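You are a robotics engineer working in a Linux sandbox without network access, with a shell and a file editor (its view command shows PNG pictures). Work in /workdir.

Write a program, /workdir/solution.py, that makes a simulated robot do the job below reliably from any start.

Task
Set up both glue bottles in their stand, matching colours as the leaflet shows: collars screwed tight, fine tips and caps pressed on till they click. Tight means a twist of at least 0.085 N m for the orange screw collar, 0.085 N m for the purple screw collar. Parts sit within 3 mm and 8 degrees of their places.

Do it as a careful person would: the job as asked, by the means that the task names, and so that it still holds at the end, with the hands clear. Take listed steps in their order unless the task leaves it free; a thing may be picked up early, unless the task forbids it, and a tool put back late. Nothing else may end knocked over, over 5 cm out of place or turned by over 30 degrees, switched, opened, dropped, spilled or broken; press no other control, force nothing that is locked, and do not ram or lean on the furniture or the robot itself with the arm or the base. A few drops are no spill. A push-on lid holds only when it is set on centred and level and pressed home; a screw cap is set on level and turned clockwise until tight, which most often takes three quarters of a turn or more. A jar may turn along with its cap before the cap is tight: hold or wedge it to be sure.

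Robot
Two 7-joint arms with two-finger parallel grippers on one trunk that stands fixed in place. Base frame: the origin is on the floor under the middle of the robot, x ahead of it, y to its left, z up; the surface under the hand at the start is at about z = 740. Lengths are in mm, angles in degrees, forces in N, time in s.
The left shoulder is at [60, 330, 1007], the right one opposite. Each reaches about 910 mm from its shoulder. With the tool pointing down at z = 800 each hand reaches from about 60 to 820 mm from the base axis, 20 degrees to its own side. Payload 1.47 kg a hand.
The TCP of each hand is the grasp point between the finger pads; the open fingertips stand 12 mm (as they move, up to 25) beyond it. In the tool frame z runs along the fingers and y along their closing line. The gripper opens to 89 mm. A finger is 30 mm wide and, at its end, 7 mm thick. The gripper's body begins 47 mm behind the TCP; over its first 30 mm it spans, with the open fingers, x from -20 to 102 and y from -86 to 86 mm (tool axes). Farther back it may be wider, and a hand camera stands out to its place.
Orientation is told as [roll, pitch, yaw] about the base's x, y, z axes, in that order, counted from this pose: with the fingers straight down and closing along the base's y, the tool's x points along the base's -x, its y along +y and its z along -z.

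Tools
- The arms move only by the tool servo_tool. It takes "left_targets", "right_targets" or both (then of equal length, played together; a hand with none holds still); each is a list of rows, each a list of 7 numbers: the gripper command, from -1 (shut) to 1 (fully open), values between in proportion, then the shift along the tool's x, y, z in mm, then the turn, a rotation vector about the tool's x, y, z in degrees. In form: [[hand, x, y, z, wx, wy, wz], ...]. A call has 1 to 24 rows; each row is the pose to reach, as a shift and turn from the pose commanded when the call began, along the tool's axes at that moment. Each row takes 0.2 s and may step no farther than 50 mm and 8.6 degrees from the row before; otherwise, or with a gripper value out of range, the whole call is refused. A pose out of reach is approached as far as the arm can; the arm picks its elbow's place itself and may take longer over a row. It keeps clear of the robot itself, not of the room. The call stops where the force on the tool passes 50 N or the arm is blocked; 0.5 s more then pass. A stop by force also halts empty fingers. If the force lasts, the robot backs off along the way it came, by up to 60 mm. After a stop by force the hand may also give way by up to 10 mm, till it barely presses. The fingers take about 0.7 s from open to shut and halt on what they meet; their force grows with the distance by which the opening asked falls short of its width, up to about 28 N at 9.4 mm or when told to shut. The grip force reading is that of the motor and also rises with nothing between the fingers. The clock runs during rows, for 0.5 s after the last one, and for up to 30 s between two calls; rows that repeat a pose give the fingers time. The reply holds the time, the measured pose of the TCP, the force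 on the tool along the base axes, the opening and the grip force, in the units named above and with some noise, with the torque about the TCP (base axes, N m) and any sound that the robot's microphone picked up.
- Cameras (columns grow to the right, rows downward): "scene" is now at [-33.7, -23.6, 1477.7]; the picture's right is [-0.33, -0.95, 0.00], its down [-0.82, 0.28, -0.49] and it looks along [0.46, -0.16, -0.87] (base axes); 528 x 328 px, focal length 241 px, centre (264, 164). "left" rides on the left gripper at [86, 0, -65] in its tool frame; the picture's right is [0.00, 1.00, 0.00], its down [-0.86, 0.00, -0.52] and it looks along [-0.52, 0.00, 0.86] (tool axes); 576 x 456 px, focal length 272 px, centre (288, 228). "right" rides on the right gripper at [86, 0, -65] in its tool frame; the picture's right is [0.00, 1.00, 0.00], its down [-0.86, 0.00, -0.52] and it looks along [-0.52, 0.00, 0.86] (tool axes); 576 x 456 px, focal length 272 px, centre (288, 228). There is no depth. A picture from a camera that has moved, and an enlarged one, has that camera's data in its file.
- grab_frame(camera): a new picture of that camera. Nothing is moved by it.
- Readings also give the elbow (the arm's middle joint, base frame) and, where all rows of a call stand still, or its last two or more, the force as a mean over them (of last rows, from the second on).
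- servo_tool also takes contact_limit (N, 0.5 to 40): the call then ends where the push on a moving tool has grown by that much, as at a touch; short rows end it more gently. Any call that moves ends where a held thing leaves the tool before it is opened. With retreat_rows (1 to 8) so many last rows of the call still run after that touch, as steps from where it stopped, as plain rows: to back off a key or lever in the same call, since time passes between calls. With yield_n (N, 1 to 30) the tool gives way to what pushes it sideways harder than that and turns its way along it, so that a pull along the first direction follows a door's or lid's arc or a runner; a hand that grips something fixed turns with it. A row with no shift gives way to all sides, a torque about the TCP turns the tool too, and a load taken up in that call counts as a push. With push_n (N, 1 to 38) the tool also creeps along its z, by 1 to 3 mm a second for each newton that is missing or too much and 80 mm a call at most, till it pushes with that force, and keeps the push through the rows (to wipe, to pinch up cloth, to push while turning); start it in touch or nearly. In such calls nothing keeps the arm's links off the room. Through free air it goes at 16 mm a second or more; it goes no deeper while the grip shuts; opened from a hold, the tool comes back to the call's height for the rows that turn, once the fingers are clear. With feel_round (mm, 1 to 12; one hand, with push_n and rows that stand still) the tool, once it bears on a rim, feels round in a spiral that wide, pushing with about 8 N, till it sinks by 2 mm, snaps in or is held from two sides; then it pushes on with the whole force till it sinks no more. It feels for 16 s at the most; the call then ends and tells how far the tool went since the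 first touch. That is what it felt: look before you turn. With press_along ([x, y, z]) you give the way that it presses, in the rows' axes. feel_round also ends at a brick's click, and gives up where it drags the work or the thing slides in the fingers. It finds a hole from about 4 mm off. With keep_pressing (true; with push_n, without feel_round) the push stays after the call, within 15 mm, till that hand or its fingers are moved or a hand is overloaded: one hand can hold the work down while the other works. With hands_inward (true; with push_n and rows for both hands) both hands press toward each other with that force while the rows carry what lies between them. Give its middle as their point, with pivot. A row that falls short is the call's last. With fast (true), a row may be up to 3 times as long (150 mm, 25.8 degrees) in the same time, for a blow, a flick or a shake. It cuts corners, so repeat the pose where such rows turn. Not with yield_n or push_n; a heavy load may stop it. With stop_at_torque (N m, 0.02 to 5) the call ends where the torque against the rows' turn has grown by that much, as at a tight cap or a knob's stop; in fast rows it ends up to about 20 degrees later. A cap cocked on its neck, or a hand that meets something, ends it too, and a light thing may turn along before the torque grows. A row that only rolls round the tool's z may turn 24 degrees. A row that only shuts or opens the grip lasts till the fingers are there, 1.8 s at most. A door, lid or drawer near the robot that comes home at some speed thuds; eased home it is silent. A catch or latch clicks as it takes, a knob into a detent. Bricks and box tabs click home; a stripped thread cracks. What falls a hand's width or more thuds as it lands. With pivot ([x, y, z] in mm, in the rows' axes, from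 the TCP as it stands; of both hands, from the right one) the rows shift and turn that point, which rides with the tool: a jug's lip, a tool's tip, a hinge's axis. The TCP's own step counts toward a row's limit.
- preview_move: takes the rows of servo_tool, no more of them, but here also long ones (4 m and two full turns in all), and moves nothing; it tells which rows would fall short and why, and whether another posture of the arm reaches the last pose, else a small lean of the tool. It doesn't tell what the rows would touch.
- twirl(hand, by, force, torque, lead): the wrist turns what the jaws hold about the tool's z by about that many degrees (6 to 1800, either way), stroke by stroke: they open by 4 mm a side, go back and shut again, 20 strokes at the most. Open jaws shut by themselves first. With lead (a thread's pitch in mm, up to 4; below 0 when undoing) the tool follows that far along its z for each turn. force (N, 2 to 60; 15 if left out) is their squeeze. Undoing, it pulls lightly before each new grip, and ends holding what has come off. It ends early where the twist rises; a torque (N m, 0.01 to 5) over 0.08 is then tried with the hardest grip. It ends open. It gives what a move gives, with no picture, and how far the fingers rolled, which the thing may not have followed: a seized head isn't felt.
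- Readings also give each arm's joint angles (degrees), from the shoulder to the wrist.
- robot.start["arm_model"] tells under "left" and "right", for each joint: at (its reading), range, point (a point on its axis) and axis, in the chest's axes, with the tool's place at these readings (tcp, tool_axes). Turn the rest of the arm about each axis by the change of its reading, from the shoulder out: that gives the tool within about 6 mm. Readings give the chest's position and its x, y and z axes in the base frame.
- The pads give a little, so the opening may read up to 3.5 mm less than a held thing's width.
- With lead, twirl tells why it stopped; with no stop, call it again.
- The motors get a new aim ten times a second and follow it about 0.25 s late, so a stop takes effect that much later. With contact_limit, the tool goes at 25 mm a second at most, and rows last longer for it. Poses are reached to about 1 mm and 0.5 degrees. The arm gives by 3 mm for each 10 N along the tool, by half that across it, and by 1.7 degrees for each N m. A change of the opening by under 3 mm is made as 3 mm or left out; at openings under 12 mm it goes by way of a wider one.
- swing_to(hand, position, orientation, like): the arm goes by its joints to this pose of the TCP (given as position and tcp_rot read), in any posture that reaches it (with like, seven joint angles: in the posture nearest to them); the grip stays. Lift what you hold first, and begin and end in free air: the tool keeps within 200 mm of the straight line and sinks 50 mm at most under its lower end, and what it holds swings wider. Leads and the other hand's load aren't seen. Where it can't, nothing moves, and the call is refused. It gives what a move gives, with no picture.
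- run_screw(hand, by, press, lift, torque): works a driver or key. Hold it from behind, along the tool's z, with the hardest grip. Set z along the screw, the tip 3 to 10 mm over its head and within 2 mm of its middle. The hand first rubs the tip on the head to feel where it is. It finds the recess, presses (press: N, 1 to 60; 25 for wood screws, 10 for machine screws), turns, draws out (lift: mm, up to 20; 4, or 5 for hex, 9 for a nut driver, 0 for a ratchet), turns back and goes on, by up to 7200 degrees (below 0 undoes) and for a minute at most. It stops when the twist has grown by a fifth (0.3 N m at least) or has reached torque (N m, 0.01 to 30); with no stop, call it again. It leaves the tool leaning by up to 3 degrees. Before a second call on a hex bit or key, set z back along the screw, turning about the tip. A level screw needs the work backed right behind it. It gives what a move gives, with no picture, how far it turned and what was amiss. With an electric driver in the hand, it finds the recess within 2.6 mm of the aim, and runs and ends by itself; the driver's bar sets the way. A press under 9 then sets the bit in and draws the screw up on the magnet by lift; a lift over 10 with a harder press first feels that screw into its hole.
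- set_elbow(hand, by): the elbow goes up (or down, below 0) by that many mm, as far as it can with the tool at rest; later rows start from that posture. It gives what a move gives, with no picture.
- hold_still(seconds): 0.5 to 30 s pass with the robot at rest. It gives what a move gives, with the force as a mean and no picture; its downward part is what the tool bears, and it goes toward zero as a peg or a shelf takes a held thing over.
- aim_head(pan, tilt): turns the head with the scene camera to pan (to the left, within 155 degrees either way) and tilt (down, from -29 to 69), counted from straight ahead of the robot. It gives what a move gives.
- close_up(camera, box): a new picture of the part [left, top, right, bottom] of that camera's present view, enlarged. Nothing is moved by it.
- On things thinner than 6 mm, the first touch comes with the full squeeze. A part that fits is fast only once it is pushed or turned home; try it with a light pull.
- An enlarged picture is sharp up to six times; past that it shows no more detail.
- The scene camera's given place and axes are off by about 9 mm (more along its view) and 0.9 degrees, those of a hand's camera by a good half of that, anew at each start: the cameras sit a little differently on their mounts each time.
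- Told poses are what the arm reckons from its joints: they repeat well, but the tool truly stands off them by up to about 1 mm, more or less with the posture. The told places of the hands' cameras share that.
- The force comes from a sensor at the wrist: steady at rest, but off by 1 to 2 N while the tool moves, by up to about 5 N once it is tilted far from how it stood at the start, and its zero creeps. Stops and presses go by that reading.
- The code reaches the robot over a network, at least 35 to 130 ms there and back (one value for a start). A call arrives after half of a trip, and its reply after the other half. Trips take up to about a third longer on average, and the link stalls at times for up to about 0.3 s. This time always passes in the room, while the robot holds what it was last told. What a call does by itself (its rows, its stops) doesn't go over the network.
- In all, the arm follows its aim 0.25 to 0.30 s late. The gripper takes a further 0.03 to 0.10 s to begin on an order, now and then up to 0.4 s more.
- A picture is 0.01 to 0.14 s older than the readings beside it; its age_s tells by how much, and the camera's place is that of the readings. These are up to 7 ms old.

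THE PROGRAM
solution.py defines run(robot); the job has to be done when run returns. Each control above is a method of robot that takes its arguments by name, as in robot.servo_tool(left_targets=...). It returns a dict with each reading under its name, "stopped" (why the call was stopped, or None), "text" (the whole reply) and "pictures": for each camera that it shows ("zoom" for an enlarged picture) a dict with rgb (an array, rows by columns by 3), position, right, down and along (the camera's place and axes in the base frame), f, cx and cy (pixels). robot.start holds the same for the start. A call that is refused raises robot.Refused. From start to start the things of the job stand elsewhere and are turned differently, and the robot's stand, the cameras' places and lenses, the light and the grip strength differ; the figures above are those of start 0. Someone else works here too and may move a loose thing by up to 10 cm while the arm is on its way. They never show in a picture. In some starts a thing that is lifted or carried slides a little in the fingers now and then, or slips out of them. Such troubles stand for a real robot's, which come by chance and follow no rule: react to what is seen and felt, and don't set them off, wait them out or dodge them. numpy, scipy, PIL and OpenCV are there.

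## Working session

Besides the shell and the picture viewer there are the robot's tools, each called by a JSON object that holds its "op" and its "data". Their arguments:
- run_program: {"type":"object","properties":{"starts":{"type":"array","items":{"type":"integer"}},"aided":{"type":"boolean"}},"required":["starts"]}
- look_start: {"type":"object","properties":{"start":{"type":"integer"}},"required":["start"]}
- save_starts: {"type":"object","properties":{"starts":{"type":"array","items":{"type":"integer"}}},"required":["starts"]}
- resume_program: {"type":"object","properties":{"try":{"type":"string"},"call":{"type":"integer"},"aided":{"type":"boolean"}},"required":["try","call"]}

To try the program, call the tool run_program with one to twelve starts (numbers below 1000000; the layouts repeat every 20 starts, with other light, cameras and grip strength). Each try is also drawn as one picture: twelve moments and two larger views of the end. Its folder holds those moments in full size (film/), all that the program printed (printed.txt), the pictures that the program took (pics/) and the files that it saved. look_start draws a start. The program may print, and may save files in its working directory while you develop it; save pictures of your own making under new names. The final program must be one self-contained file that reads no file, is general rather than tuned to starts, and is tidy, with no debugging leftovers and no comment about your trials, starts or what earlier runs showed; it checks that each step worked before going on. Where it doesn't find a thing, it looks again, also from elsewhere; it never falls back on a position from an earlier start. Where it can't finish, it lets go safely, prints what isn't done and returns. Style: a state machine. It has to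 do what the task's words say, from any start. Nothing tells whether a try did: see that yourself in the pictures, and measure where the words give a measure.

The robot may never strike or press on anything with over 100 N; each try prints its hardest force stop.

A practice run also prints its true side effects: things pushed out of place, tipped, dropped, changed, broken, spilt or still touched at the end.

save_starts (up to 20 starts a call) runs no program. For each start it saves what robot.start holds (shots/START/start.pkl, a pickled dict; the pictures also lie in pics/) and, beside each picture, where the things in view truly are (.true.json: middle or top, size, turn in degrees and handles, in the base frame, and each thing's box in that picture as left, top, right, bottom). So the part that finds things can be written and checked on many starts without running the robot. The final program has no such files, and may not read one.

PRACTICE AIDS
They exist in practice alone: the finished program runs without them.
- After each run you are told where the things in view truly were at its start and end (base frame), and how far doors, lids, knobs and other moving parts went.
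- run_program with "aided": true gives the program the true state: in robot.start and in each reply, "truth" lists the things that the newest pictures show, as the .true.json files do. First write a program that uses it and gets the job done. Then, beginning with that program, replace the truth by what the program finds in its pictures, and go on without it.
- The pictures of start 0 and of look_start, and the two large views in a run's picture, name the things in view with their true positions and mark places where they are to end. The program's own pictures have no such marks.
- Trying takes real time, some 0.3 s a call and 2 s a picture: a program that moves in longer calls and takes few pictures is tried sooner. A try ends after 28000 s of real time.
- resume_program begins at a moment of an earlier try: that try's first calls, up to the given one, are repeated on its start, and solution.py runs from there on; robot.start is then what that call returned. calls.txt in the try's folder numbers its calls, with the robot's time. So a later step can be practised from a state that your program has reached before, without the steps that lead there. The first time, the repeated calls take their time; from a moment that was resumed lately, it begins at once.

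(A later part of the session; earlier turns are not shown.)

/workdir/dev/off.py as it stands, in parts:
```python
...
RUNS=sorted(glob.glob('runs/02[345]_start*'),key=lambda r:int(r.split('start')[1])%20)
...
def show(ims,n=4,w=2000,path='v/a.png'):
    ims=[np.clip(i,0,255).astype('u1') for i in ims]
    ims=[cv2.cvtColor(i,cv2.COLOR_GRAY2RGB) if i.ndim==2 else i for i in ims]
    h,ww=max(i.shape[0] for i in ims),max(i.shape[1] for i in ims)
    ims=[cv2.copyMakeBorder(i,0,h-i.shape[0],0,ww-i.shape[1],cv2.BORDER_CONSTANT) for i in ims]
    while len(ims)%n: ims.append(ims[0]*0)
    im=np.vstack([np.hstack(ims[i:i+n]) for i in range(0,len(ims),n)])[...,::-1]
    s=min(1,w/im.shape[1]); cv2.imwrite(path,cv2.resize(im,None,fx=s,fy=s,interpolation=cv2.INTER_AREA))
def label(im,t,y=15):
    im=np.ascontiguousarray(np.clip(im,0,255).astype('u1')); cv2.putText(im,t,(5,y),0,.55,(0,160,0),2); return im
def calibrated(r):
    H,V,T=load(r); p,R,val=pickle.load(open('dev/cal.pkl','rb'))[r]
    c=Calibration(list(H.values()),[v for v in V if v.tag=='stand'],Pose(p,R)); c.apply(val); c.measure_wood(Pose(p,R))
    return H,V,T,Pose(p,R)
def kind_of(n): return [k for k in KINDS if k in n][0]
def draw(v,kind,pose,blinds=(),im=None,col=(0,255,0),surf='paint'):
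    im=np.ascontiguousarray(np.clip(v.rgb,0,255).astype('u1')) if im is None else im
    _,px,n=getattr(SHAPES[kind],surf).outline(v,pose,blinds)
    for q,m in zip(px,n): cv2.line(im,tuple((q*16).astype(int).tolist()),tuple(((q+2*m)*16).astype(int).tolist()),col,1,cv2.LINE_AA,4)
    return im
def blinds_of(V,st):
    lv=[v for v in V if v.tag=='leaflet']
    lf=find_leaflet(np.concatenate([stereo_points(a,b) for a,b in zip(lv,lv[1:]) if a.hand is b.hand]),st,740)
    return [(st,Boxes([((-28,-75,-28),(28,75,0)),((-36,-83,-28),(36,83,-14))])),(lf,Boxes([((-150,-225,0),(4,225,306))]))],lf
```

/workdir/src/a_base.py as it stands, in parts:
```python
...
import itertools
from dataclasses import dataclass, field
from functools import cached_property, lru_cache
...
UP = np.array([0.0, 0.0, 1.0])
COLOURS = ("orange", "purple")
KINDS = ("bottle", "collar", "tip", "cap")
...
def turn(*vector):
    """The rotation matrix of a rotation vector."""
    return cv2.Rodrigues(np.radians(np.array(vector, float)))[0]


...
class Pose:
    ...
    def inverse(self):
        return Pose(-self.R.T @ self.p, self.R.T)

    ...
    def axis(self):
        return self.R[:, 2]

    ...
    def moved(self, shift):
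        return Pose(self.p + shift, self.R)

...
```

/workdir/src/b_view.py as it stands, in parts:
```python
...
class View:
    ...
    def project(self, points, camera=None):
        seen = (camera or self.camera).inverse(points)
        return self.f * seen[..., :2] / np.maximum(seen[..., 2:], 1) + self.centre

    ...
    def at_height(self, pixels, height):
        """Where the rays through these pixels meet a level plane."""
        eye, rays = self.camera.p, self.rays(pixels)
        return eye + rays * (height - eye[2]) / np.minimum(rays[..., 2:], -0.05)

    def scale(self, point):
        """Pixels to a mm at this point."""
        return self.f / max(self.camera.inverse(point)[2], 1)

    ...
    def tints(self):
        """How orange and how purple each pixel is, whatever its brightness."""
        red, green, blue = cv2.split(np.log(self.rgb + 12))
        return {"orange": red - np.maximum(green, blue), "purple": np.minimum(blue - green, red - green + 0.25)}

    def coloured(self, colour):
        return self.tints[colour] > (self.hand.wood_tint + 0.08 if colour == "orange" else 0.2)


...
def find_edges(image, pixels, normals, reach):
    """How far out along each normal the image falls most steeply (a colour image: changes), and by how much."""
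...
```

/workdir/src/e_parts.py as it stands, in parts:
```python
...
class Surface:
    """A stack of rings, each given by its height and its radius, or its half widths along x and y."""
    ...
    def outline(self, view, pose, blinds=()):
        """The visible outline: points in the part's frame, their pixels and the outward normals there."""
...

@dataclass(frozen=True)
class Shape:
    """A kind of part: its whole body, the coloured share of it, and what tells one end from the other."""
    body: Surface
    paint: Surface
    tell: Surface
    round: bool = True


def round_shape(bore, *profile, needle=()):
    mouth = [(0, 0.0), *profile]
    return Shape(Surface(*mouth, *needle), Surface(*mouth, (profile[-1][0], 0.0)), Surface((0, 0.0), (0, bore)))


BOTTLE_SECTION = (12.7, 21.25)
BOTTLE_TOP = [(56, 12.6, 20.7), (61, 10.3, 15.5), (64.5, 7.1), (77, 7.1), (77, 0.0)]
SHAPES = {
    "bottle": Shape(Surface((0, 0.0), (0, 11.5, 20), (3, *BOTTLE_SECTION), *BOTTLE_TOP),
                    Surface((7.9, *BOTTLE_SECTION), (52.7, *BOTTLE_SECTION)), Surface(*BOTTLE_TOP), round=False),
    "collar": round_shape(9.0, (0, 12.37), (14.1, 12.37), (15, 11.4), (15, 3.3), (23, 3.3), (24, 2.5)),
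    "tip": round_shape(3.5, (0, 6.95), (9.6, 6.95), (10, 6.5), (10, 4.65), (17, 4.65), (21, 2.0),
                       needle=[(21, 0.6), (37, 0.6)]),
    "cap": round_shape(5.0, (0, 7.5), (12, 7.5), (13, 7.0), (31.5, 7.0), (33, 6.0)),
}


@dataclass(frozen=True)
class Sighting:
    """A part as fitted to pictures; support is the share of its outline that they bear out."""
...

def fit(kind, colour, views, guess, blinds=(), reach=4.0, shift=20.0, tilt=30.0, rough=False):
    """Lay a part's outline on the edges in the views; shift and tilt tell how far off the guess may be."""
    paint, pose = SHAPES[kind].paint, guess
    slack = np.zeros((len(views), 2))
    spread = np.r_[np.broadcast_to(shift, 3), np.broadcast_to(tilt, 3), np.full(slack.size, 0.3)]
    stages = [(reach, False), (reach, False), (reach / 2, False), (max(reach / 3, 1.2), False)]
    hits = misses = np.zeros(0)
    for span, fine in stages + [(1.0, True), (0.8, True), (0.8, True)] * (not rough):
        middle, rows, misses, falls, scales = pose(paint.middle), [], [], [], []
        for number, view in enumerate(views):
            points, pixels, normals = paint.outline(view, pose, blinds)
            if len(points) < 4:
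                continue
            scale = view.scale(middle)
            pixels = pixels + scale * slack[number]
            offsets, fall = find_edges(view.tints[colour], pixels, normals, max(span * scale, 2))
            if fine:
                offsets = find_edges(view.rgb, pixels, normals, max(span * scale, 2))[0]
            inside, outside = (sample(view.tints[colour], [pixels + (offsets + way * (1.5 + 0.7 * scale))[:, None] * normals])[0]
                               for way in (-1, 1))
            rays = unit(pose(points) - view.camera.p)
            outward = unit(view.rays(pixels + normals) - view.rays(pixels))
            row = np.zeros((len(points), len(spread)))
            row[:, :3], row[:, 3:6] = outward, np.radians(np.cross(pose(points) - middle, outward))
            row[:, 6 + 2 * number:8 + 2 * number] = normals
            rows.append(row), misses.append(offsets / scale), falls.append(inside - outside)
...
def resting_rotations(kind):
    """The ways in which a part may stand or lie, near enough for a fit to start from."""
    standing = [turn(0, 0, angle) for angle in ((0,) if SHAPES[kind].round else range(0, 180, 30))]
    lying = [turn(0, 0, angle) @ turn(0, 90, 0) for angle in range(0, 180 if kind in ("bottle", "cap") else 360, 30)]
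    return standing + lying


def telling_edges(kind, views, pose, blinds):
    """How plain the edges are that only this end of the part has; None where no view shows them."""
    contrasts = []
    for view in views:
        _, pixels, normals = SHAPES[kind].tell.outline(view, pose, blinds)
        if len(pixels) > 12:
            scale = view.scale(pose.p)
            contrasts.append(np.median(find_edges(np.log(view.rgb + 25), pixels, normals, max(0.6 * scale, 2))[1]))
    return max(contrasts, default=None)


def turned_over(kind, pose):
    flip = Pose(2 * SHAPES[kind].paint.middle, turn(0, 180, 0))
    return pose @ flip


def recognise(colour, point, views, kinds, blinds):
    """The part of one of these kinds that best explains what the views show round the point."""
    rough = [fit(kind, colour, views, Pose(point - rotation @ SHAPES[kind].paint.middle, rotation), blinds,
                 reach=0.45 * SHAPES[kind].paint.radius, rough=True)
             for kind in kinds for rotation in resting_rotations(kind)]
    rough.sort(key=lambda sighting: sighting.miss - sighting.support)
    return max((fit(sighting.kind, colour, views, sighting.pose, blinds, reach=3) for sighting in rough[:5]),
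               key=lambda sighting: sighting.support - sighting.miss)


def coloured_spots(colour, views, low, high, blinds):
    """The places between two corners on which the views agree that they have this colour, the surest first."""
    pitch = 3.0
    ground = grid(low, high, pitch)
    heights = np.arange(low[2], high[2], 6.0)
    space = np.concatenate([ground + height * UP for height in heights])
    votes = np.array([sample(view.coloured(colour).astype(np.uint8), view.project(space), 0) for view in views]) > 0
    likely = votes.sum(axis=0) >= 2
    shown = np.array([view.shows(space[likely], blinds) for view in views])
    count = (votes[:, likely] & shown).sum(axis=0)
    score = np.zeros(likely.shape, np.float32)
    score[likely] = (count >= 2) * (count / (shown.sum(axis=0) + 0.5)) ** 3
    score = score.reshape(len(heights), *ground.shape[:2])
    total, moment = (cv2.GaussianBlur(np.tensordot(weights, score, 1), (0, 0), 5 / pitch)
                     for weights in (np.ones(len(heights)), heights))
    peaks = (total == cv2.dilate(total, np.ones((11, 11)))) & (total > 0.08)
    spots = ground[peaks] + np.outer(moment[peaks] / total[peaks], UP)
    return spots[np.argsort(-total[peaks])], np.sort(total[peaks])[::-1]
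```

```bash
cd /workdir; python3 - <<'EOF'
s=open('src/e_parts.py').read()
a=s.index('def recognise('); b=s.index('def coloured_spots')
s=s[:a]+'''def blobs(view, colour, least_area):
    """The patches of this colour in a view, each as a mask."""
    mask = cv2.morphologyEx(view.coloured(colour).astype(np.uint8), cv2.MORPH_CLOSE, np.ones((5, 5)))
    count, labels, stats, _ = cv2.connectedComponentsWithStats(mask)
    return [(labels == label).astype(np.uint8) for label in range(1, count) if stats[label, cv2.CC_STAT_AREA] > least_area]


def centroid(mask):
    moments = cv2.moments(mask)
    return np.array([moments["m10"], moments["m01"]]) / max(moments["m00"], 1)


def recognise(colour, blob, views, ground, blinds):
    """The part, resting on the ground, that best explains a blob of the first view and all the views' edges."""
    view, middle, guesses = views[0], centroid(blob), []
    for kind, shape in SHAPES.items():
        for rotation in resting_rotations(kind):
            rise = -((shape.body.points - shape.paint.middle) @ rotation[2]).min()
            height = ground(view.at_height(middle, TABLE + rise)) + rise
            pose = Pose(view.at_height(middle, height) - rotation @ shape.paint.middle, rotation)
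            off = centroid(shape.paint.mask(view, pose))
            pose = pose.moved(view.at_height(middle, height) - view.at_height(off, height))
            mask = shape.paint.mask(view, pose)
            guesses.append((cv2.countNonZero(mask & blob) / cv2.countNonZero(mask | blob), kind, pose))
    guesses.sort(key=lambda guess: -guess[0])
    return max((fit(kind, colour, views, pose, blinds, reach=6) for _, kind, pose in guesses[:12]),
               key=lambda sighting: sighting.support - sighting.miss)


'''+s[b:]
s=s.replace('''    return spots[np.argsort(-total[peaks])], np.sort(total[peaks])[::-1]''','''    return spots[np.argsort(-total[peaks])]''')
s=s.replace(", tilt=30.0, rough=False):",", tilt=30.0):").replace('''    stages = [(reach, False), (reach, False), (reach / 2, False), (max(reach / 3, 1.2), False)]
    hits = misses = np.zeros(0)
    for span, fine in stages + [(1.0, True), (0.8, True), (0.8, True)] * (not rough):
''','''    for stage, span in enumerate([reach, reach, reach * 0.7, reach / 2, max(reach / 3, 1.2), 1.0, 0.8, 0.8]):
''').replace("            if fine:\n","            if stage > 4:\n")
open('src/e_parts.py','w').write(s)
s=open('src/a_base.py').read()
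s=s.replace('''COLOURS = (''','''TABLE = 740.0
COLOURS = (''')
open('src/a_base.py','w').write(s)
EOF
cat > t2.py <<'EOF'
exec(open('dev/off.py').read())
ims=[]; res=[]
for r in RUNS:
    H,V,T,st=calibrated(r); B,lf=blinds_of(V,st)
    def ground(p):
        q=st.inverse(p); return 749. if abs(q[0]+35)<130 and abs(q[1])<290 else 740.
    for n,t in T.items():
        vs=[v for v in V if v.tag==n]
        if not vs: continue
        k=kind_of(n); c=n.split()[0]; t0=time.time()
        bl=blobs(vs[0],c,40*vs[0].scale(np.array(t['centre']))**2)
        if not bl: print(r[-7:],n,'NO BLOB'); ims.append(label(vs[0].rgb,n)); continue
        b=min(bl,key=lambda b:np.linalg.norm(centroid(b)-vs[0].project(np.array(t['centre'],float))))
        s=recognise(c,b,vs,ground,B); te=''
        if s.kind in('cap','bottle'):
            o=fit(s.kind,c,vs,turned_over(s.kind,s.pose),B,reach=2)
            a,b_=telling_edges(s.kind,vs,s.pose,B),telling_edges(s.kind,vs,o.pose,B)
            te='tell %s/%s miss %.3f/%.3f'%(a and round(float(a),2),b_ and round(float(b_),2),s.miss,o.miss)
        e=s.pose(SHAPES[s.kind].body.middle)-t['centre']
        bad=s.kind!=k or np.linalg.norm(e)>3 or abs(s.pose.tilt-t['tilt'])>4 or s.support<.7
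        res.append((k,s.support,*e,s.pose.tilt-t['tilt'],time.time()-t0))
        if bad or te: print(r[-7:],n,len(vs),s.kind,e,'tilt %.0f/%.0f sup %.2f'%(s.pose.tilt,t['tilt'],s.support),te,'BAD' if bad else '')
        if bad: ims+=[label(draw(v,s.kind,s.pose,B),r[-7:]) for v in vs]
for k in KINDS:
    a=np.array([x[1:] for x in res if x[0]==k]); print(k,len(a),np.percentile(a,[0,10,50,90,100],axis=0).T)
show(ims[:24],6)
EOF
python3 t2.py
```

```text
_start0 orange label glue bottle 1 bottle [-0.52 -0.8   3.79] tilt 1/0 sup 0.71 tell 0.22/0.04 miss 0.117/0.115 BAD
_start0 purple label glue bottle 1 bottle [-0.31 -1.4   3.51] tilt 1/0 sup 0.92 tell 0.04/0.03 miss 0.060/0.061 BAD
_start0 orange tall cap 2 cap [-0.78  1.09  0.43] tilt 90/90 sup 0.96 tell 1.04/None miss 0.111/0.350 
_start0 purple tall cap 2 cap [ 1.14  0.34 -0.5 ] tilt 71/109 sup 0.66 tell None/1.0 miss 0.351/0.140 BAD
start21 orange label glue bottle 1 bottle [ 0.45 -1.61  4.37] tilt 0/0 sup 0.88 tell 0.24/0.03 miss 0.140/0.143 BAD
start21 purple label glue bottle 2 bottle [0.04 0.58 0.48] tilt 0/0 sup 0.90 tell 0.13/0.05 miss 0.125/0.125 
start21 orange tall cap 2 cap [ 1.1  -0.2   0.98] tilt 78/90 sup 0.70 tell None/0.72 miss 0.313/0.060 BAD
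start21 purple tall cap 2 cap [-0.02  0.53  0.65] tilt 89/90 sup 0.97 tell 0.71/0.05 miss 0.103/0.333 
start22 orange label glue bottle 2 bottle [-0.16 -0.06  1.04] tilt 0/0 sup 0.84 tell 0.19/0.05 miss 0.118/0.118 
start22 purple label glue bottle 1 bottle [1.3  3.27 9.6 ] tilt 1/0 sup 0.57 tell 0.03/0.03 miss 0.311/0.111 BAD
start22 orange tall cap 2 cap [-0.16  0.68  0.49] tilt 85/90 sup 0.75 tell 0.13/None miss 0.265/0.062 BAD
start22 purple tall cap 2 cap [0.05 0.35 0.1 ] tilt 84/90 sup 0.57 tell None/0.93 miss 0.339/0.135 BAD
start23 orange label glue bottle 2 bottle [-0.26  0.79  0.97] tilt 0/0 sup 0.87 tell 0.12/0.05 miss 0.107/0.106 
start23 purple label glue bottle 1 bottle [-0.1  -4.36 -9.23] tilt 1/0 sup 0.86 tell 0.05/0.03 miss 0.161/0.159 BAD
start23 orange tall cap 2 cap [0.01 1.1  0.5 ] tilt 85/90 sup 0.65 tell 0.31/None miss 0.280/0.069 BAD
start23 purple tall cap 2 cap [-0.37  0.88  0.35] tilt 84/90 sup 0.59 tell None/0.75 miss 0.329/0.165 BAD
start44 orange label glue bottle 1 bottle [-14.64   3.15  -5.84] tilt 107/73 sup 0.96 tell 0.01/0.04 miss 0.043/0.042 BAD
start44 purple label glue bottle 2 bottle [ 0.31 -0.8   0.57] tilt 0/0 sup 0.90 tell 0.15/0.03 miss 0.100/0.101 
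start44 orange tall cap 2 cap [ 0.01 -0.19 -0.27] tilt 91/90 sup 0.94 tell 0.8/None miss 0.123/0.341 
start44 purple tall cap 2 cap [ 0.09 -0.24  0.08] tilt 86/90 sup 0.66 tell 0.13/0.62 miss 0.315/0.078 BAD
_start4 orange label glue bottle 1 bottle [-14.32   3.77  -4.21] tilt 107/73 sup 0.94 tell 0.01/0.05 miss 0.052/0.052 BAD
_start4 purple label glue bottle 2 bottle [0.11 0.82 1.49] tilt 0/0 sup 0.85 tell 0.11/0.05 miss 0.129/0.129 
_start4 orange tall cap 2 cap [0.33 1.15 0.44] tilt 90/90 sup 0.92 tell 0.88/None miss 0.116/0.339 
_start4 purple tall cap 2 cap [-0.58  1.07  0.76] tilt 85/90 sup 0.64 tell 0.13/0.64 miss 0.308/0.061 BAD
_start5 orange label glue bottle 2 bottle [ 0.22 -0.09  0.21] tilt 90/90 sup 0.97 tell 0.05/0.02 miss 0.041/0.041 
_start5 purple label glue bottle 2 bottle [ 0.04 -0.43  0.58] tilt 90/90 sup 0.96 tell 0.07/0.01 miss 0.094/0.090 
_start5 orange tall cap 2 cap [-0.17 -0.11 -0.31] tilt 89/90 sup 0.98 tell 0.55/0.22 miss 0.076/0.355 
_start5 purple tall cap 2 cap [-0.05  0.03 -0.67] tilt 83/90 sup 0.63 tell None/1.11 miss 0.324/0.129 BAD
start45 orange label glue bottle 2 bottle [0.95 0.05 0.3 ] tilt 90/90 sup 0.98 tell 0.05/0.02 miss 0.055/0.054 
start45 purple label glue bottle 2 bottle [0.52 0.22 0.45] tilt 90/90 sup 0.92 tell 0.07/0.01 miss 0.097/0.097 
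start45 orange tall cap 2 cap [ 0.22 -0.22 -0.07] tilt 90/90 sup 0.97 tell 0.53/0.13 miss 0.084/0.319 
start45 purple tall cap 2 cap [ 0.77  0.55 -0.26] tilt 83/90 sup 0.57 tell None/1.04 miss 0.343/0.131 BAD
start26 orange label glue bottle 2 bottle [ 0.96 -0.59 -1.78] tilt 0/0 sup 0.82 tell 0.15/0.05 miss 0.118/0.118 
start26 purple label glue bottle 1 bottle [ 0.87  0.48 -0.79] tilt 0/0 sup 0.74 tell 0.22/0.02 miss 0.197/0.185 
start26 orange tall cap 2 cap [ 0.73  0.04 -2.49] tilt 91/90 sup 0.98 tell 0.55/0.14 miss 0.081/0.343 
start26 purple fine tip 2 tip [ 0.28 -0.5  -3.32] tilt 90/90 sup 0.92  BAD
start26 purple tall cap 2 cap [ 1.    0.39 -1.81] tilt 89/90 sup 0.97 tell None/0.2 miss 0.079/0.292 
start27 orange label glue bottle 2 bottle [ 0.28 -0.05  1.1 ] tilt 0/0 sup 0.87 tell 0.24/0.05 miss 0.138/0.138 
start27 purple label glue bottle 1 bottle [-0.23 -1.24 -1.89] tilt 0/0 sup 0.90 tell 0.04/0.05 miss 0.072/0.073 
start27 orange tall cap 2 cap [1.04 0.04 0.73] tilt 89/90 sup 0.57 tell 0.05/1.03 miss 0.339/0.117 BAD
start27 purple tall cap 2 cap [-0.42  0.37  0.46] tilt 90/90 sup 0.97 tell None/0.14 miss 0.096/0.282 
start28 orange label glue bottle 2 bottle [ 0.2   0.14 -0.  ] tilt 0/0 sup 0.86 tell 0.16/0.04 miss 0.129/0.130 
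start28 purple label glue bottle 1 collar [ -0.22   5.24 -31.49] tilt 12/0 sup 0.77  BAD
start28 orange tall cap 2 cap [ 1.17 -0.52 -0.04] tilt 78/90 sup 0.67 tell 0.03/0.81 miss 0.316/0.072 BAD
start28 purple tall cap 2 cap [ 0.07  0.55 -0.1 ] tilt 81/90 sup 0.72 tell 0.04/0.72 miss 0.340/0.069 BAD
start29 orange label glue bottle 2 bottle [ 0.61 -0.07 -0.66] tilt 0/0 sup 0.75 tell 0.15/0.04 miss 0.141/0.142 
start29 purple label glue bottle 2 bottle [ 0.23 -0.29 -0.16] tilt 0/0 sup 0.84 tell 0.26/0.05 miss 0.130/0.133 
start29 orange tall cap 2 cap [ 0.2  -0.31 -0.58] tilt 84/90 sup 0.64 tell 0.04/None miss 0.284/0.059 BAD
start29 purple tall cap 2 cap [ 0.3   0.54 -0.27] tilt 91/90 sup 0.89 tell 0.79/None miss 0.125/0.329 
start30 orange label glue bottle 2 bottle [0.23 0.24 1.21] tilt 0/0 sup 0.83 tell 0.11/0.04 miss 0.154/0.155 
start30 purple label glue bottle 1 bottle [0.04 0.46 1.94] tilt 0/0 sup 0.88 tell 0.22/0.04 miss 0.105/0.105 
start30 orange tall cap 2 cap [-0.13  0.46  0.51] tilt 90/90 sup 1.00 tell 0.64/None miss 0.067/0.306 
start30 purple tall cap 2 cap [-0.27  0.27  0.41] tilt 91/90 sup 0.96 tell 0.84/0.02 miss 0.083/0.306 
start31 orange label glue bottle 2 bottle [0.35 0.16 1.02] tilt 0/0 sup 0.83 tell 0.15/0.05 miss 0.159/0.160 
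start31 purple label glue bottle 1 bottle [ 0.46 -1.13 -1.81] tilt 0/0 sup 0.90 tell 0.08/0.05 miss 0.078/0.078 
start31 orange tall cap 2 cap [-0.3   0.51 -0.64] tilt 90/90 sup 0.91 tell 0.87/None miss 0.104/0.334 
start31 purple tall cap 2 cap [0.13 0.07 0.55] tilt 89/90 sup 0.98 tell 1.1/0.2 miss 0.088/0.287 
start32 orange label glue bottle 2 bottle [-1.3  -0.07  1.13] tilt 0/0 sup 0.82 tell 0.17/0.03 miss 0.141/0.143 
start32 purple label glue bottle 2 bottle [-0.69  0.11  1.44] tilt 0/0 sup 0.80 tell 0.25/0.03 miss 0.186/0.186 
start32 orange screw collar 2 tip [-2.35  5.06  8.6 ] tilt 10/0 sup 0.43  BAD
start32 orange tall cap 2 cap [-0.03  0.38  0.48] tilt 90/90 sup 0.99 tell 0.93/0.26 miss 0.058/0.327 
start32 purple tall cap 2 cap [-1.03  0.28  0.46] tilt 87/90 sup 0.66 tell None/0.74 miss 0.316/0.086 BAD
start33 orange label glue bottle 2 bottle [0.74 0.6  0.63] tilt 0/0 sup 0.86 tell 0.17/0.03 miss 0.108/0.109 
start33 purple label glue bottle 2 bottle [0.31 0.49 0.74] tilt 0/0 sup 0.80 tell 0.1/0.02 miss 0.136/0.136 
start33 orange tall cap 2 cap [-0.08  0.88  0.01] tilt 90/90 sup 0.91 tell 0.96/None miss 0.108/0.352 
start33 purple tall cap 2 cap [-0.31  0.92  0.36] tilt 90/90 sup 0.97 tell None/0.12 miss 0.092/0.271 
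start34 orange label glue bottle 2 bottle [-0.15 -0.47  1.85] tilt 0/0 sup 0.86 tell 0.22/0.02 miss 0.094/0.095 
start34 purple label glue bottle 2 bottle [-0.19 -0.18  1.13] tilt 0/0 sup 0.84 tell 0.19/0.05 miss 0.139/0.139 
start34 orange tall cap 2 cap [-0.12  0.19  0.92] tilt 90/90 sup 0.99 tell 0.79/None miss 0.086/0.344 
start34 purple tall cap 2 cap [0.38 0.05 1.28] tilt 81/90 sup 0.60 tell None/0.71 miss 0.317/0.140 BAD
start35 orange label glue bottle 2 bottle [-0.09  0.8   0.45] tilt 0/0 sup 0.83 tell 0.16/0.07 miss 0.159/0.159 
start35 purple label glue bottle 2 bottle [-0.12  0.87  0.4 ] tilt 0/0 sup 0.86 tell 0.51/0.04 miss 0.151/0.150 
start35 orange tall cap 2 cap [0.02 0.02 0.32] tilt 90/90 sup 0.96 tell None/0.12 miss 0.108/0.305 
start35 purple tall cap 2 cap [-1.02  0.8   0.23] tilt 85/90 sup 0.67 tell None/0.44 miss 0.319/0.118 BAD
start36 orange label glue bottle 2 bottle [-0.25  0.63 -0.01] tilt 0/0 sup 0.87 tell 0.08/0.03 miss 0.118/0.118 
start36 purple label glue bottle 1 bottle [-0.57 -1.3  -1.83] tilt 0/0 sup 0.94 tell 0.05/0.02 miss 0.074/0.074 
start36 orange tall cap 2 cap [-0.04 -0.14  0.06] tilt 90/90 sup 1.00 tell None/0.16 miss 0.054/0.286 
start36 purple tall cap 2 cap [-0.81  0.39 -1.12] tilt 84/90 sup 0.55 tell None/0.84 miss 0.351/0.128 BAD
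start37 orange label glue bottle 2 bottle [-0.23  0.73 -0.12] tilt 0/0 sup 0.84 tell 0.08/0.07 miss 0.121/0.121 
start37 purple label glue bottle 1 bottle [ 0.18 -4.32 -7.12] tilt 1/0 sup 0.86 tell 0.06/0.02 miss 0.155/0.158 BAD
start37 orange tall cap 2 cap [ 0.19  0.26 -0.11] tilt 90/90 sup 0.99 tell 0.58/None miss 0.107/0.343 
start37 purple tall cap 2 cap [-0.86 -0.23 -0.41] tilt 90/90 sup 0.97 tell None/0.13 miss 0.076/0.314 
start38 orange label glue bottle 2 bottle [ 0.4  -0.29  1.06] tilt 0/0 sup 0.86 tell 0.15/0.04 miss 0.125/0.126 
start38 purple label glue bottle 1 bottle [ 0.67 -0.33  0.28] tilt 0/0 sup 0.89 tell 0.05/0.04 miss 0.092/0.094 
start38 orange tall cap 2 cap [ 0.35 -0.49 -0.23] tilt 91/90 sup 0.97 tell 0.76/None miss 0.071/0.287 
start38 purple tall cap 2 cap [ 0.06 -0.79  0.1 ] tilt 90/90 sup 0.96 tell None/0.1 miss 0.080/0.263 
start39 orange label glue bottle 2 bottle [-0.06 -0.09  0.73] tilt 0/0 sup 0.75 tell 0.1/0.05 miss 0.156/0.156 
start39 purple label glue bottle 2 bottle [ 0.32 -0.67  0.38] tilt 0/0 sup 0.83 tell 0.19/0.02 miss 0.158/0.157 
start39 orange screw collar 2 tip [-2.29  4.26  8.35] tilt 11/0 sup 0.45  BAD
start39 orange tall cap 2 cap [-0.09 -0.5  -0.08] tilt 91/90 sup 0.95 tell 0.85/0.5 miss 0.124/0.318 
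start39 purple tall cap 2 cap [-0.11 -0.53 -0.36] tilt 89/90 sup 0.98 tell 0.62/0.05 miss 0.070/0.292 
bottle 44 [[  0.57   0.76   0.86   0.94   0.98]
 [-14.64  -0.56   0.08   0.72   1.3 ]
 [ -4.36  -1.28  -0.05   0.85   5.24]
 [-31.49  -3.52   0.47   1.91   9.6 ]
 [ -0.18   0.04   0.17   0.85  33.8 ]
 [  0.14   0.15   0.26   0.28   0.29]]
collar 44 [[ 0.43  0.87  0.93  0.97  0.98]
 [-2.35 -0.72  0.02  0.45  0.94]
 [-0.67 -0.46  0.12  0.71  5.06]
 [-2.62 -0.1   0.62  1.36  8.6 ]
 [-3.54  0.27  0.63  1.53 11.35]
 [ 0.15  0.25  0.27  0.28  0.32]]
tip 44 [[ 0.85  0.89  0.94  0.98  1.  ]
 [-1.49 -0.57  0.01  0.44  0.83]
 [-0.79 -0.55  0.06  0.68  0.99]
 [-3.32 -1.51 -0.47  0.33  0.75]
 [-2.18 -1.64 -0.64  0.28  1.25]
 [ 0.13  0.22  0.24  0.25  0.28]]
cap 44 [[  0.55   0.59   0.93   0.99   1.  ]
 [ -1.03  -0.72  -0.01   0.93   1.17]
 [ -0.79  -0.44   0.28   0.91   1.15]
 [ -2.49  -0.62   0.09   0.71   1.28]
 [-37.56  -8.46  -0.58   0.55   1.3 ]
 [  0.26   0.26   0.27   0.3    0.33]]
```

View /workdir/v/a.png

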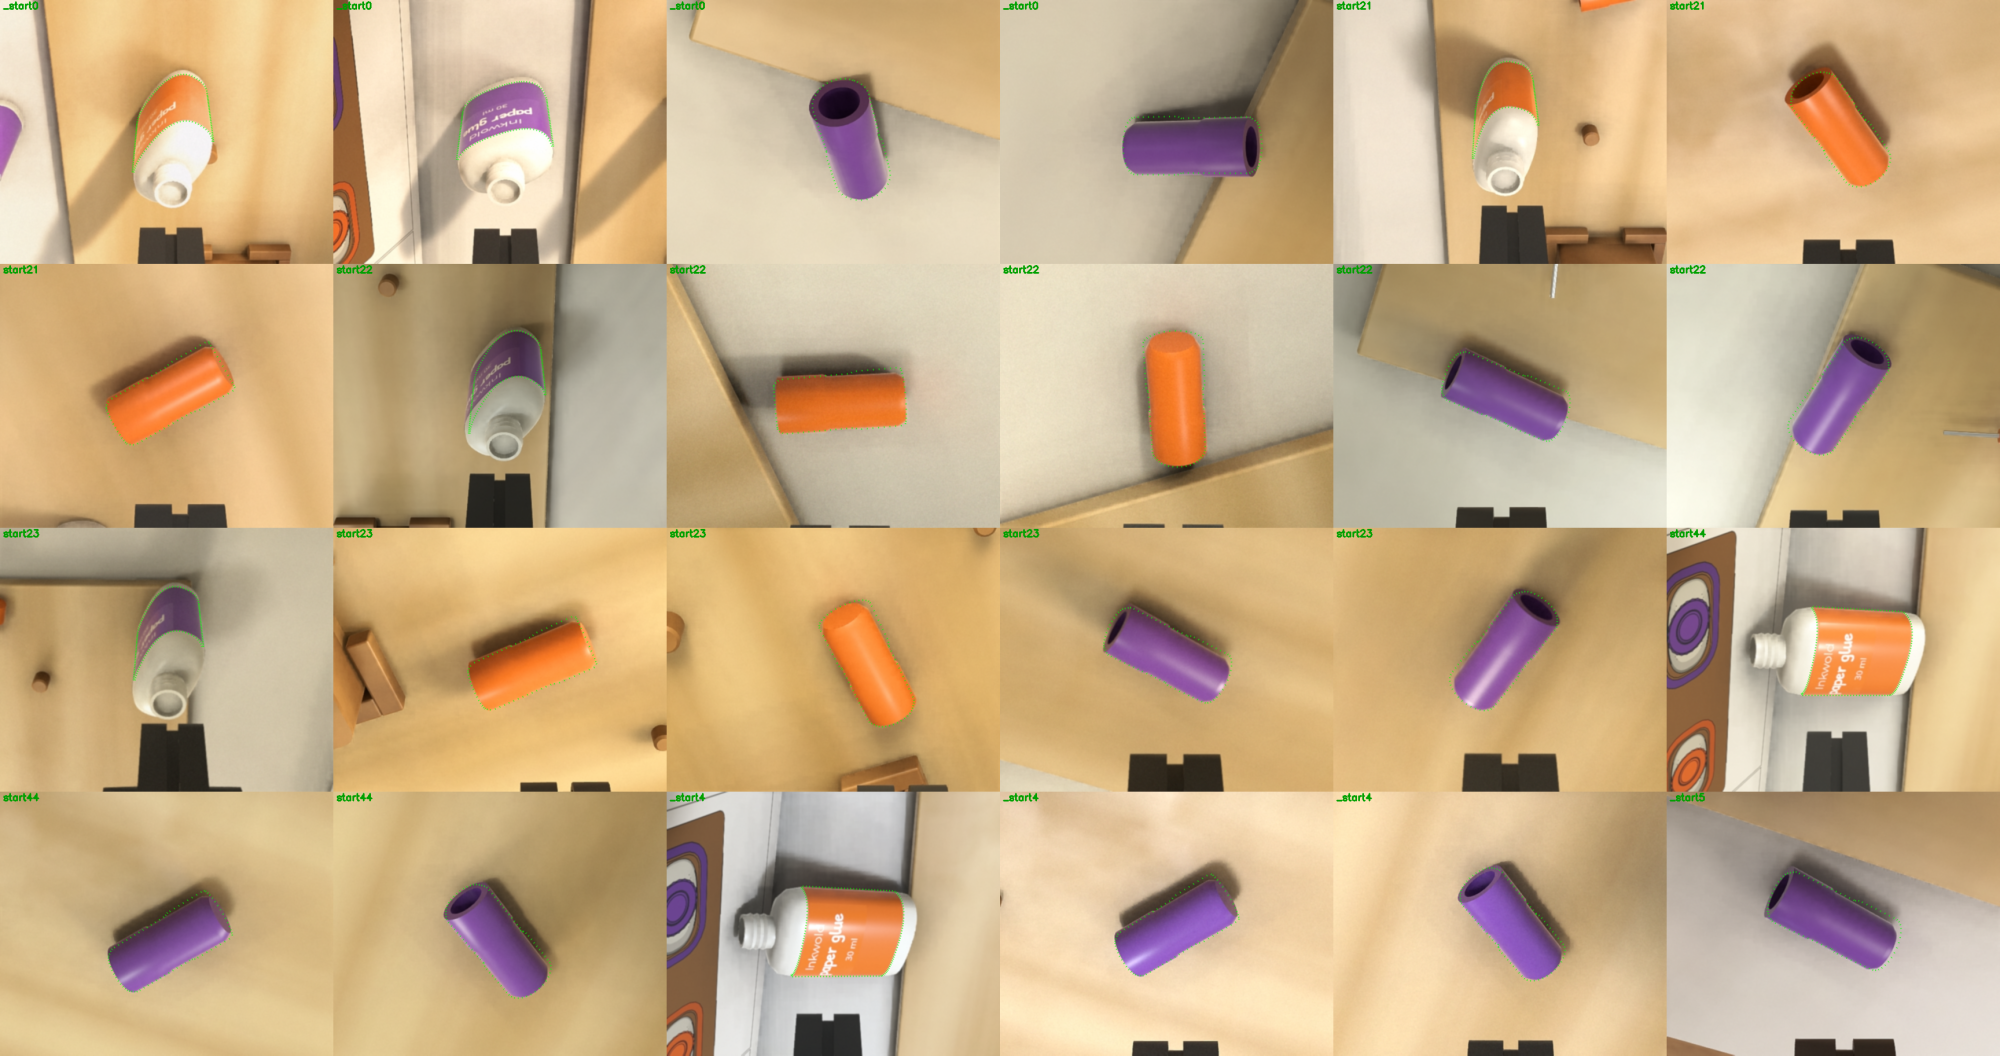

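```bash
cd /workdir; python3 - <<'EOF'
s=open('src/e_parts.py').read()
s=s.replace('''    """A kind of part: its whole body, the coloured share of it, and what tells one end from the other."""
    body: Surface
    paint: Surface
    tell: Surface
''','''    """A kind of part: its whole body and the coloured share of it."""
    body: Surface
    paint: Surface
''')
s=s.replace('''def round_shape(bore, *profile, needle=()):
    mouth = [(0, 0.0), *profile]
    return Shape(Surface(*mouth, *needle), Surface(*mouth, (profile[-1][0], 0.0)), Surface((0, 0.0), (0, bore)))
''','''def round_shape(*profile, needle=()):
    body = [*profile, *needle]
    return Shape(*(Surface((0, 0.0), *rings, (rings[-1][0], 0.0)) for rings in (body, profile)))
''')
a=s.index('BOTTLE_SECTION = '); b=s.index('@dataclass(frozen=True)\nclass Sighting')
s=s[:a]+'''SHAPES = {
    "bottle": Shape(Surface((0, 0.0), (0, 11.5, 20), (3, 12.7, 21.25), (55, 12.7, 21.25), (60, 11.3, 18),
                            (63.5, 8.5, 11.5), (64.5, 7.1), (77, 7.1), (77, 0.0)),
                    Surface((7.9, 12.7, 21.25), (52.7, 12.7, 21.25)), round=False),
    "collar": round_shape((0, 12.37), (14.1, 12.37), (15, 11.4), (15, 3.3), (23, 3.3), (24, 2.5)),
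    "tip": round_shape((0, 6.95), (9.6, 6.95), (10, 6.5), (10, 4.65), (17, 4.65), (21, 2.0),
                       needle=[(21, 0.6), (37, 0.6)]),
    "cap": round_shape((0, 7.5), (12, 7.5), (13, 7.0), (31.5, 7.0), (33, 6.0)),
}


'''+s[b:]
s=s.replace('''range(0, 180 if kind in ("bottle", "cap") else 360, 30)]''','''range(0, 360, 30)]''')
a=s.index('def telling_edges'); b=s.index('def blobs(')
s=s[:a]+'''def neck_end(bottle, views, blinds):
    """A bottle's label looks alike both ways up: choose the way that fits the edges of its white ends."""
    shape = SHAPES["bottle"]

    def contrast(pose):
        falls = [np.zeros(1)]
        for view in views:
            points, pixels, normals = shape.body.outline(view, pose, blinds)
            white = abs(points[:, 2] - shape.paint.middle[2]) > 26
            if white.any():
                falls.append(find_edges(np.log(view.rgb + 25), pixels[white], normals[white], 2)[1])
        return np.minimum(np.concatenate(falls), 0.1).mean()

    ways = [bottle, bottle @ Pose(2 * shape.paint.middle, turn(0, 180, 0))]
    CONTRAST.append([contrast(w) for w in ways])
    return max(ways, key=(lambda pose: pose.axis[2]) if abs(bottle.axis[2]) > 0.6 else contrast)


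'''+s[b:]
s=s.replace('''    return max((fit(kind, colour, views, pose, blinds, reach=6) for _, kind, pose in guesses[:12]),
               key=lambda sighting: sighting.support - sighting.miss)
''','''    best = max((fit(kind, colour, views, pose, blinds, reach=6) for _, kind, pose in guesses[:16]),
               key=lambda sighting: sighting.support - sighting.miss)
    return replace(best, pose=neck_end(best.pose, views, blinds)) if best.kind == "bottle" else best
''')
open('src/e_parts.py','w').write(s)
s=open('src/a_base.py').read()
s=s.replace("import dataclass, field","import dataclass, replace")
open('src/a_base.py','w').write(s)
s=open('t2.py').read()
a=s.index("        if s.kind in('cap'"); b=s.index("        e=s.pose")
s=s[:a]+"        if k=='bottle' and t['tilt']>30: te=str(np.array(CONTRAST[-1])); ims+=[draw(v,k,s.pose,B,surf='body') for v in vs[:1]]\n"+s[b:]
s=s.replace("ims=[]; res=[]","ims=[]; res=[]; CONTRAST=[]").replace("        bad=s.kind!=k or","        if len(vs)==1 and not te: continue\n        bad=s.kind!=k or").replace("for v in vs]\nfor k","for v in vs]+[vs[0].tints[c]*300]\nfor k")
open('t2.py','w').write(s)
EOF
python3 t2.py
```

```text
start44 orange label glue bottle 1 bottle [ 0.72 -0.19 -1.14] tilt 73/73 sup 0.96 [0.09 0.05] 
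_start4 orange label glue bottle 1 bottle [1.04 0.5  0.53] tilt 73/73 sup 0.94 [0.05 0.09] 
_start5 orange label glue bottle 2 bottle [ 0.22 -0.09  0.21] tilt 90/90 sup 0.97 [0.05 0.09] 
_start5 purple label glue bottle 2 bottle [ 0.04 -0.43  0.58] tilt 90/90 sup 0.96 [0.09 0.04] 
start45 orange label glue bottle 2 bottle [0.94 0.05 0.3 ] tilt 90/90 sup 0.98 [0.04 0.09] 
start45 purple label glue bottle 2 bottle [0.52 0.22 0.45] tilt 90/90 sup 0.92 [0.08 0.04] 
start26 purple fine tip 2 tip [ 0.28 -0.5  -3.32] tilt 90/90 sup 0.92  BAD
start32 orange screw collar 2 tip [-2.35  5.06  8.6 ] tilt 10/0 sup 0.43  BAD
start39 orange screw collar 2 collar [-0.86 -1.26 -8.51] tilt 82/0 sup 0.52  BAD
bottle 31 [[ 0.75  0.8   0.86  0.96  0.98]
 [-1.3  -0.25  0.22  0.74  1.04]
 [-0.8  -0.47  0.05  0.79  0.87]
 [-1.78 -0.16  0.57  1.21  1.85]
 [-0.17 -0.    0.12  0.27  0.41]
 [ 0.21  0.32  0.34  0.37  0.39]]
collar 43 [[ 0.43  0.87  0.93  0.97  0.98]
 [-2.35 -0.74  0.01  0.43  0.82]
 [-1.26 -0.51  0.1   0.69  5.06]
 [-8.51 -0.13  0.56  1.21  8.6 ]
 [-3.54  0.26  0.63  1.43 81.84]
 [ 0.3   0.34  0.37  0.39  0.41]]
tip 43 [[ 0.85  0.89  0.94  0.98  1.  ]
 [-0.71 -0.53  0.01  0.44  0.83]
 [-0.79 -0.55  0.1   0.69  0.99]
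 [-3.32 -1.45 -0.47  0.34  0.75]
 [-2.18 -1.65 -0.71  0.21  1.25]
 [ 0.29  0.31  0.33  0.36  0.38]]
cap 44 [[ 0.88  0.9   0.97  0.99  1.  ]
 [-0.86 -0.52 -0.02  0.62  1.  ]
 [-0.89 -0.5   0.07  0.63  1.15]
 [-2.49 -0.61  0.18  0.72  1.08]
 [-1.65 -0.7   0.03  1.11  2.35]
 [ 0.32  0.33  0.36  0.39  0.41]]
```

View /workdir/v/a.png

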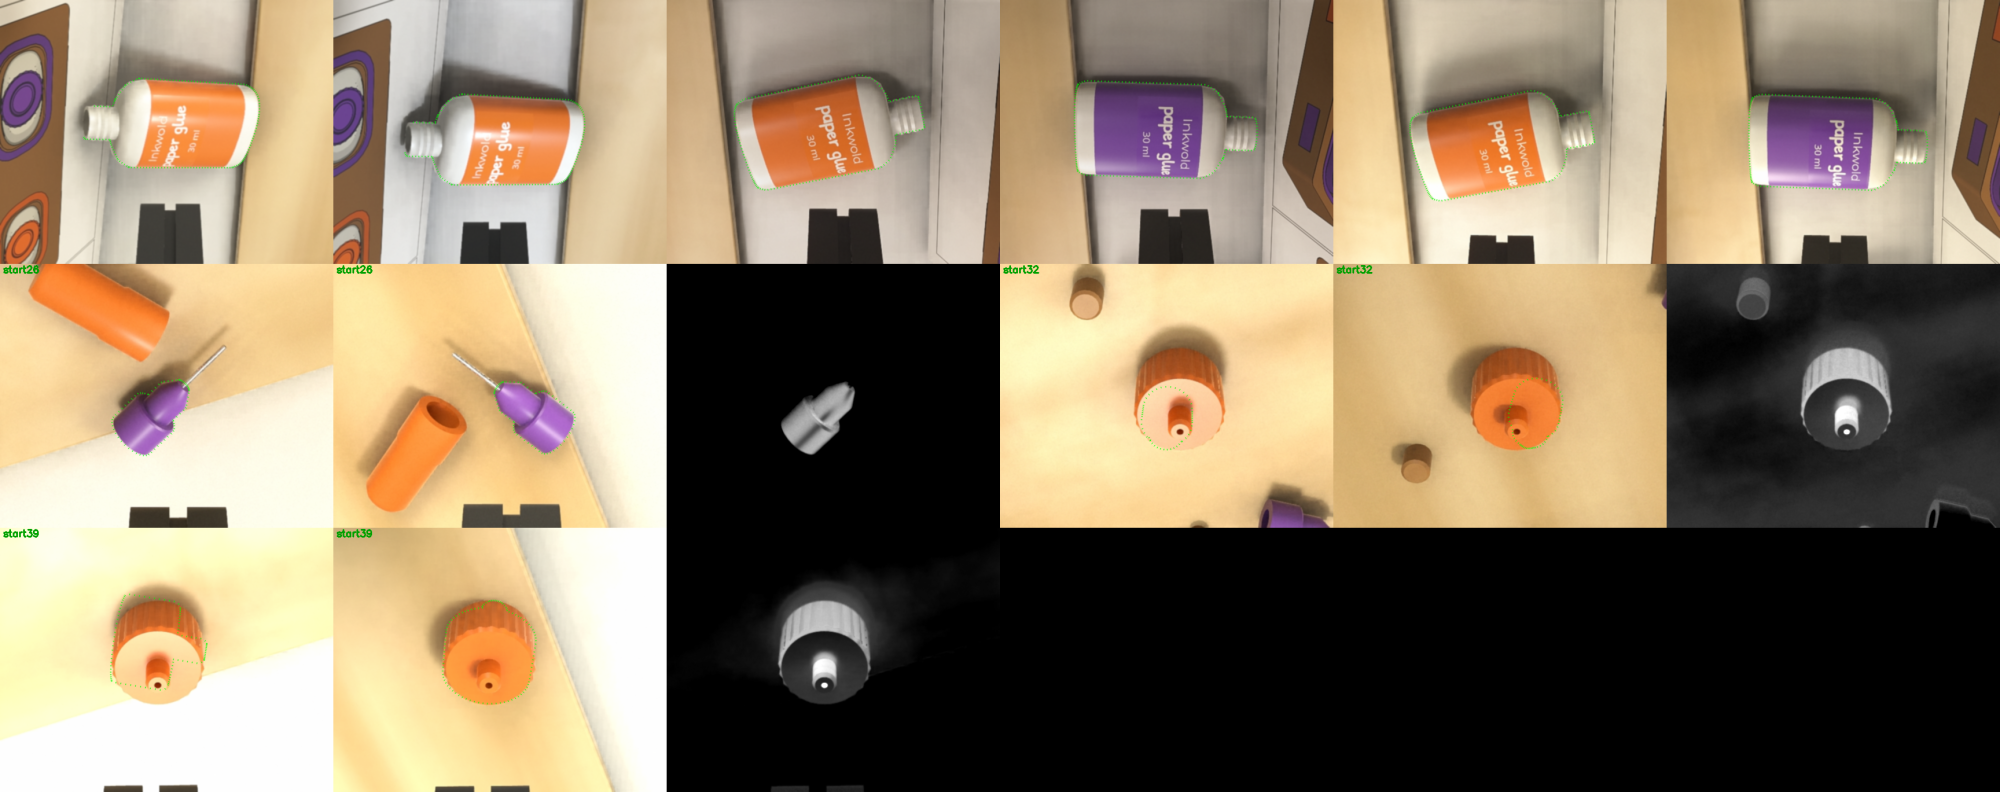

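```bash
cd /workdir; wc -l dev/e*.py; for f in 7 9 10 11; do echo "#### e$f"; cat dev/e$f.py; done
```

```text
   41 dev/e1.py
   43 dev/e10.py
   23 dev/e11.py
   13 dev/e12.py
   47 dev/e2.py
   18 dev/e3.py
   25 dev/e4.py
   19 dev/e5.py
   24 dev/e6.py
   28 dev/e7.py
   33 dev/e8.py
   23 dev/e9.py
  337 total
#### e7
def run(robot):
    g=Rig(robot); g.g['left']=-.2
    try: go(g)
    finally: g.save()
def tr(g,word):
    r=g.call('grab_frame',camera='scene')
    print('   T',[(t['name'][:12],t['centre'],t['yaw'],t['tilt']) for t in r['truth'] if any(w in t['name'] for w in word)])
def go(g):
    h='left'; W=['orange label','orange screw','stand']
    g.move('right',[380,-300,950],down(150))
    g.move(h,R=down(230))
    n=0
    for st in range(4):
        g.grip(h,36)
        if st:
            for y in (90,180,270): g.move(h,R=down(y))
        g.exact(h,np.array([430.2,-29,820+29.]),down(290)); g.grip(h,0); g.show(h,'shut')
        if st<2:
            g.call('servo_tool',left_targets=[[-1,0,0,.07*(i+1),0,0,14*(i+1)] for i in range(20)],stop_at_torque=.06); g.show(h); tr(g,W)
            if not g.reply['stopped']: continue
        for i in range(70):
            r=g.call('servo_tool',left_targets=[[-1,0,0,0,0,0,4]]); L=g.last
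            print((L['left_tcp_rot'][2],L['left_torque'][2]),end=' ')
            if L['left_torque'][2]>.05: n+=1; print(); tr(g,W)
            if n>12: break
        if n>12: break
    g.grip(h,36); tr(g,W)
    g.call('twirl',hand=h,by=180,lead=1.75,torque=.15,force=25); g.show(h,'twirl'); tr(g,W)
#### e9
def run(robot):
    g=Rig(robot); g.g['left']=28/44.5-1; g.g['right']=-1
    try: go(g)
    finally: g.save()
def tr(g,word):
    r=g.call('grab_frame',camera='scene')
    print('   T',[(t['name'][:12],t['centre'],t['yaw'],t['tilt']) for t in r['truth'] if any(w in t['name'] for w in word)])
def go(g):
    h='right'; W=['orange label','orange screw','orange fine']
    R=down(90,0)
    P=np.array([430.2,-31.9,0]); T=np.array([430,-30,842.])
    g.exact(h,P+[0,0,883],R); g.show(h,'above'); g.shot('left',T,25,tag='side')
    for i in range(14):
        p,Rc=g.pose(h); e=(P-p)*[1,1,0]*.8
        if i>0: e+=np.array([-.12,-.1,0])*3.5
        d=Rc.T@(e+[0,0,-2.5]); w=rv(Rc.T@R)*.5
        g.call('servo_tool',right_targets=[[-1,*d,*w]]*2); g.show(h,'step%d'%i); t=g.reply['text']; k={k:v for k,v in g.reply.items() if k not in('text','pictures','truth')}; F=g.last['right_ft_force'][2]
        if i%2: g.shot('left',T,25,tag='F%.0f'%F)
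        if 'click' in t: print(t); print(k); break
        if F>40: break
    tr(g,W)
    g.grip(h,24); g.move(h,P+[0,0,930]); tr(g,W)
    g.shot('left',T,25,tag='done')
#### e10
def run(robot):
    g=Rig(robot); g.g['left']=28/44.5-1; g.g['right']=24/44.5-1
    try: go(g)
    finally: g.save()
def tr(g,word):
    r=g.call('grab_frame',camera='scene')
    print('   T',[(t['name'][:12],t['centre'],t['yaw'],t['tilt']) for t in r['truth'] if any(w in t['name'] for w in word)])
def go(g):
    h='right'; W=['orange label','orange tall','orange fine']
    g.move('left',[450,250,980])
    g.move(h,[400,-100,980])
    M=np.array([396.55,-420.62,748.3]); a=np.array([-.25,.97,0]); a/=np.linalg.norm(a)
    x=-a; z=np.array([0,0,-1.]); R=np.c_[x,np.cross(z,x),z]
    p=M+6*x; p[2]=740.7+25+1.2
    g.swing(h,p+[0,0,120],R); g.grip(h,28); g.exact(h,p+[0,0,20],R); g.shot(h,M,25,tag='pre'); g.exact(h,p,R); g.show(h,'at')
    off=g.pose(h)[1].T@(M-g.pose(h)[0]); print(off)
    g.grip(h,0); g.show(h,'shut')
    g.move(h,p+[0,0,130],R); g.shot(h,g.pose(h)[0]+R@off,25,tag='held')
    H=np.array([300,-20,870.])
    RA=down(90,-45); RB=down(-90,-45)
    g.swing(h,H-RA@off,RA); g.exact(h,H-RA@off,RA); g.show(h,'present')
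    H=g.pose(h)[0]+g.pose(h)[1]@off-np.array([-.6,-1.45,.9]); d=RA[:,0]
    pB=H-(12.8+25)*d; b='left'
    g.grip(b,26)
    g.swing(b,pB-60*d,RB); g.show(b,'near'); g.shot(b,H-10*d,30,tag='offered')
    g.exact(b,pB-30*d,RB); g.show(b,'near'); g.shot(b,H-10*d,30,tag='offered')
    g.exact(b,pB-8*d,RB); g.show(b,'near')
    g.move(b,pB,RB,step=2,contact_limit=4); g.show(b,'there')
    g.shot('right',H,30,tag='offered'); g.shot('left',H,30,tag='offered')
    g.grip(b,0); g.show(b,'shut')
    g.grip(h,28); g.show(b,'released')
    g.move(h,g.pose(h)[0]-40*RA[:,2]+10*d)
    g.shot('right',H,30,tag='taken'); g.shot('left',H,30,tag='taken'); tr(g,W)
    g.move(h,[350,-250,960])
    R=down(-90,0)
    g.move(b,[330,20,960],R)
    P=np.array([430.5,-29.8,0]); T=np.array([430,-30,865.])
    g.exact(b,P+[0,0,916],R); g.show(b,'above'); tr(g,W)
    g.shot(b,T,30,tag='own')
    for yaw in (90,150):
        RL=down(yaw,-45)
        g.swing(h,tool_for_cam(T,RL,210),RL); g.show(h)
        g.shot(h,T,30,tag='side')
#### e11
def run(robot):
    g=Rig(robot); g.g['right']=28/44.5-1; g.g['left']=-1
    try: go(g)
    finally: g.save()
def tr(g,word):
    r=g.call('grab_frame',camera='scene')
    print('   T',[(t['name'][:12],t['centre'],t['yaw'],t['tilt']) for t in r['truth'] if any(w in t['name'] for w in word)])
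def go(g):
    h='left'; W=['orange label','orange tall','orange fine']
    R=down(-90,0)
    P=np.array([430.2,-29.9,0]); T=np.array([430,-30,858.])
    g.exact(h,P+[0,0,897],R); g.show(h,'above'); g.shot('right',T,30,tag='side')
    ff=np.zeros(3)
    for i in range(20):
        p,Rc=g.pose(h); e=(P-p)*[1,1,0]*.9
        d=Rc.T@(e+[0,0,-2.5]); w=rv(Rc.T@R)*.5
        g.call('servo_tool',left_targets=[[-1,*d,*w]]*2); g.show(h,'step%d'%i); t=g.reply['text']; F=g.last['left_ft_force'][2]
        if i%3==2: g.shot('right',T,30,tag='F%.0f'%F)
        if 'heard' in t: print({k:v for k,v in g.reply.items() if 'heard' in k}); break
        if F>40: break
    tr(g,W)
    g.grip(h,26); g.move(h,P+[0,0,950]); tr(g,W)
    g.shot('right',T,30,tag='done')
```

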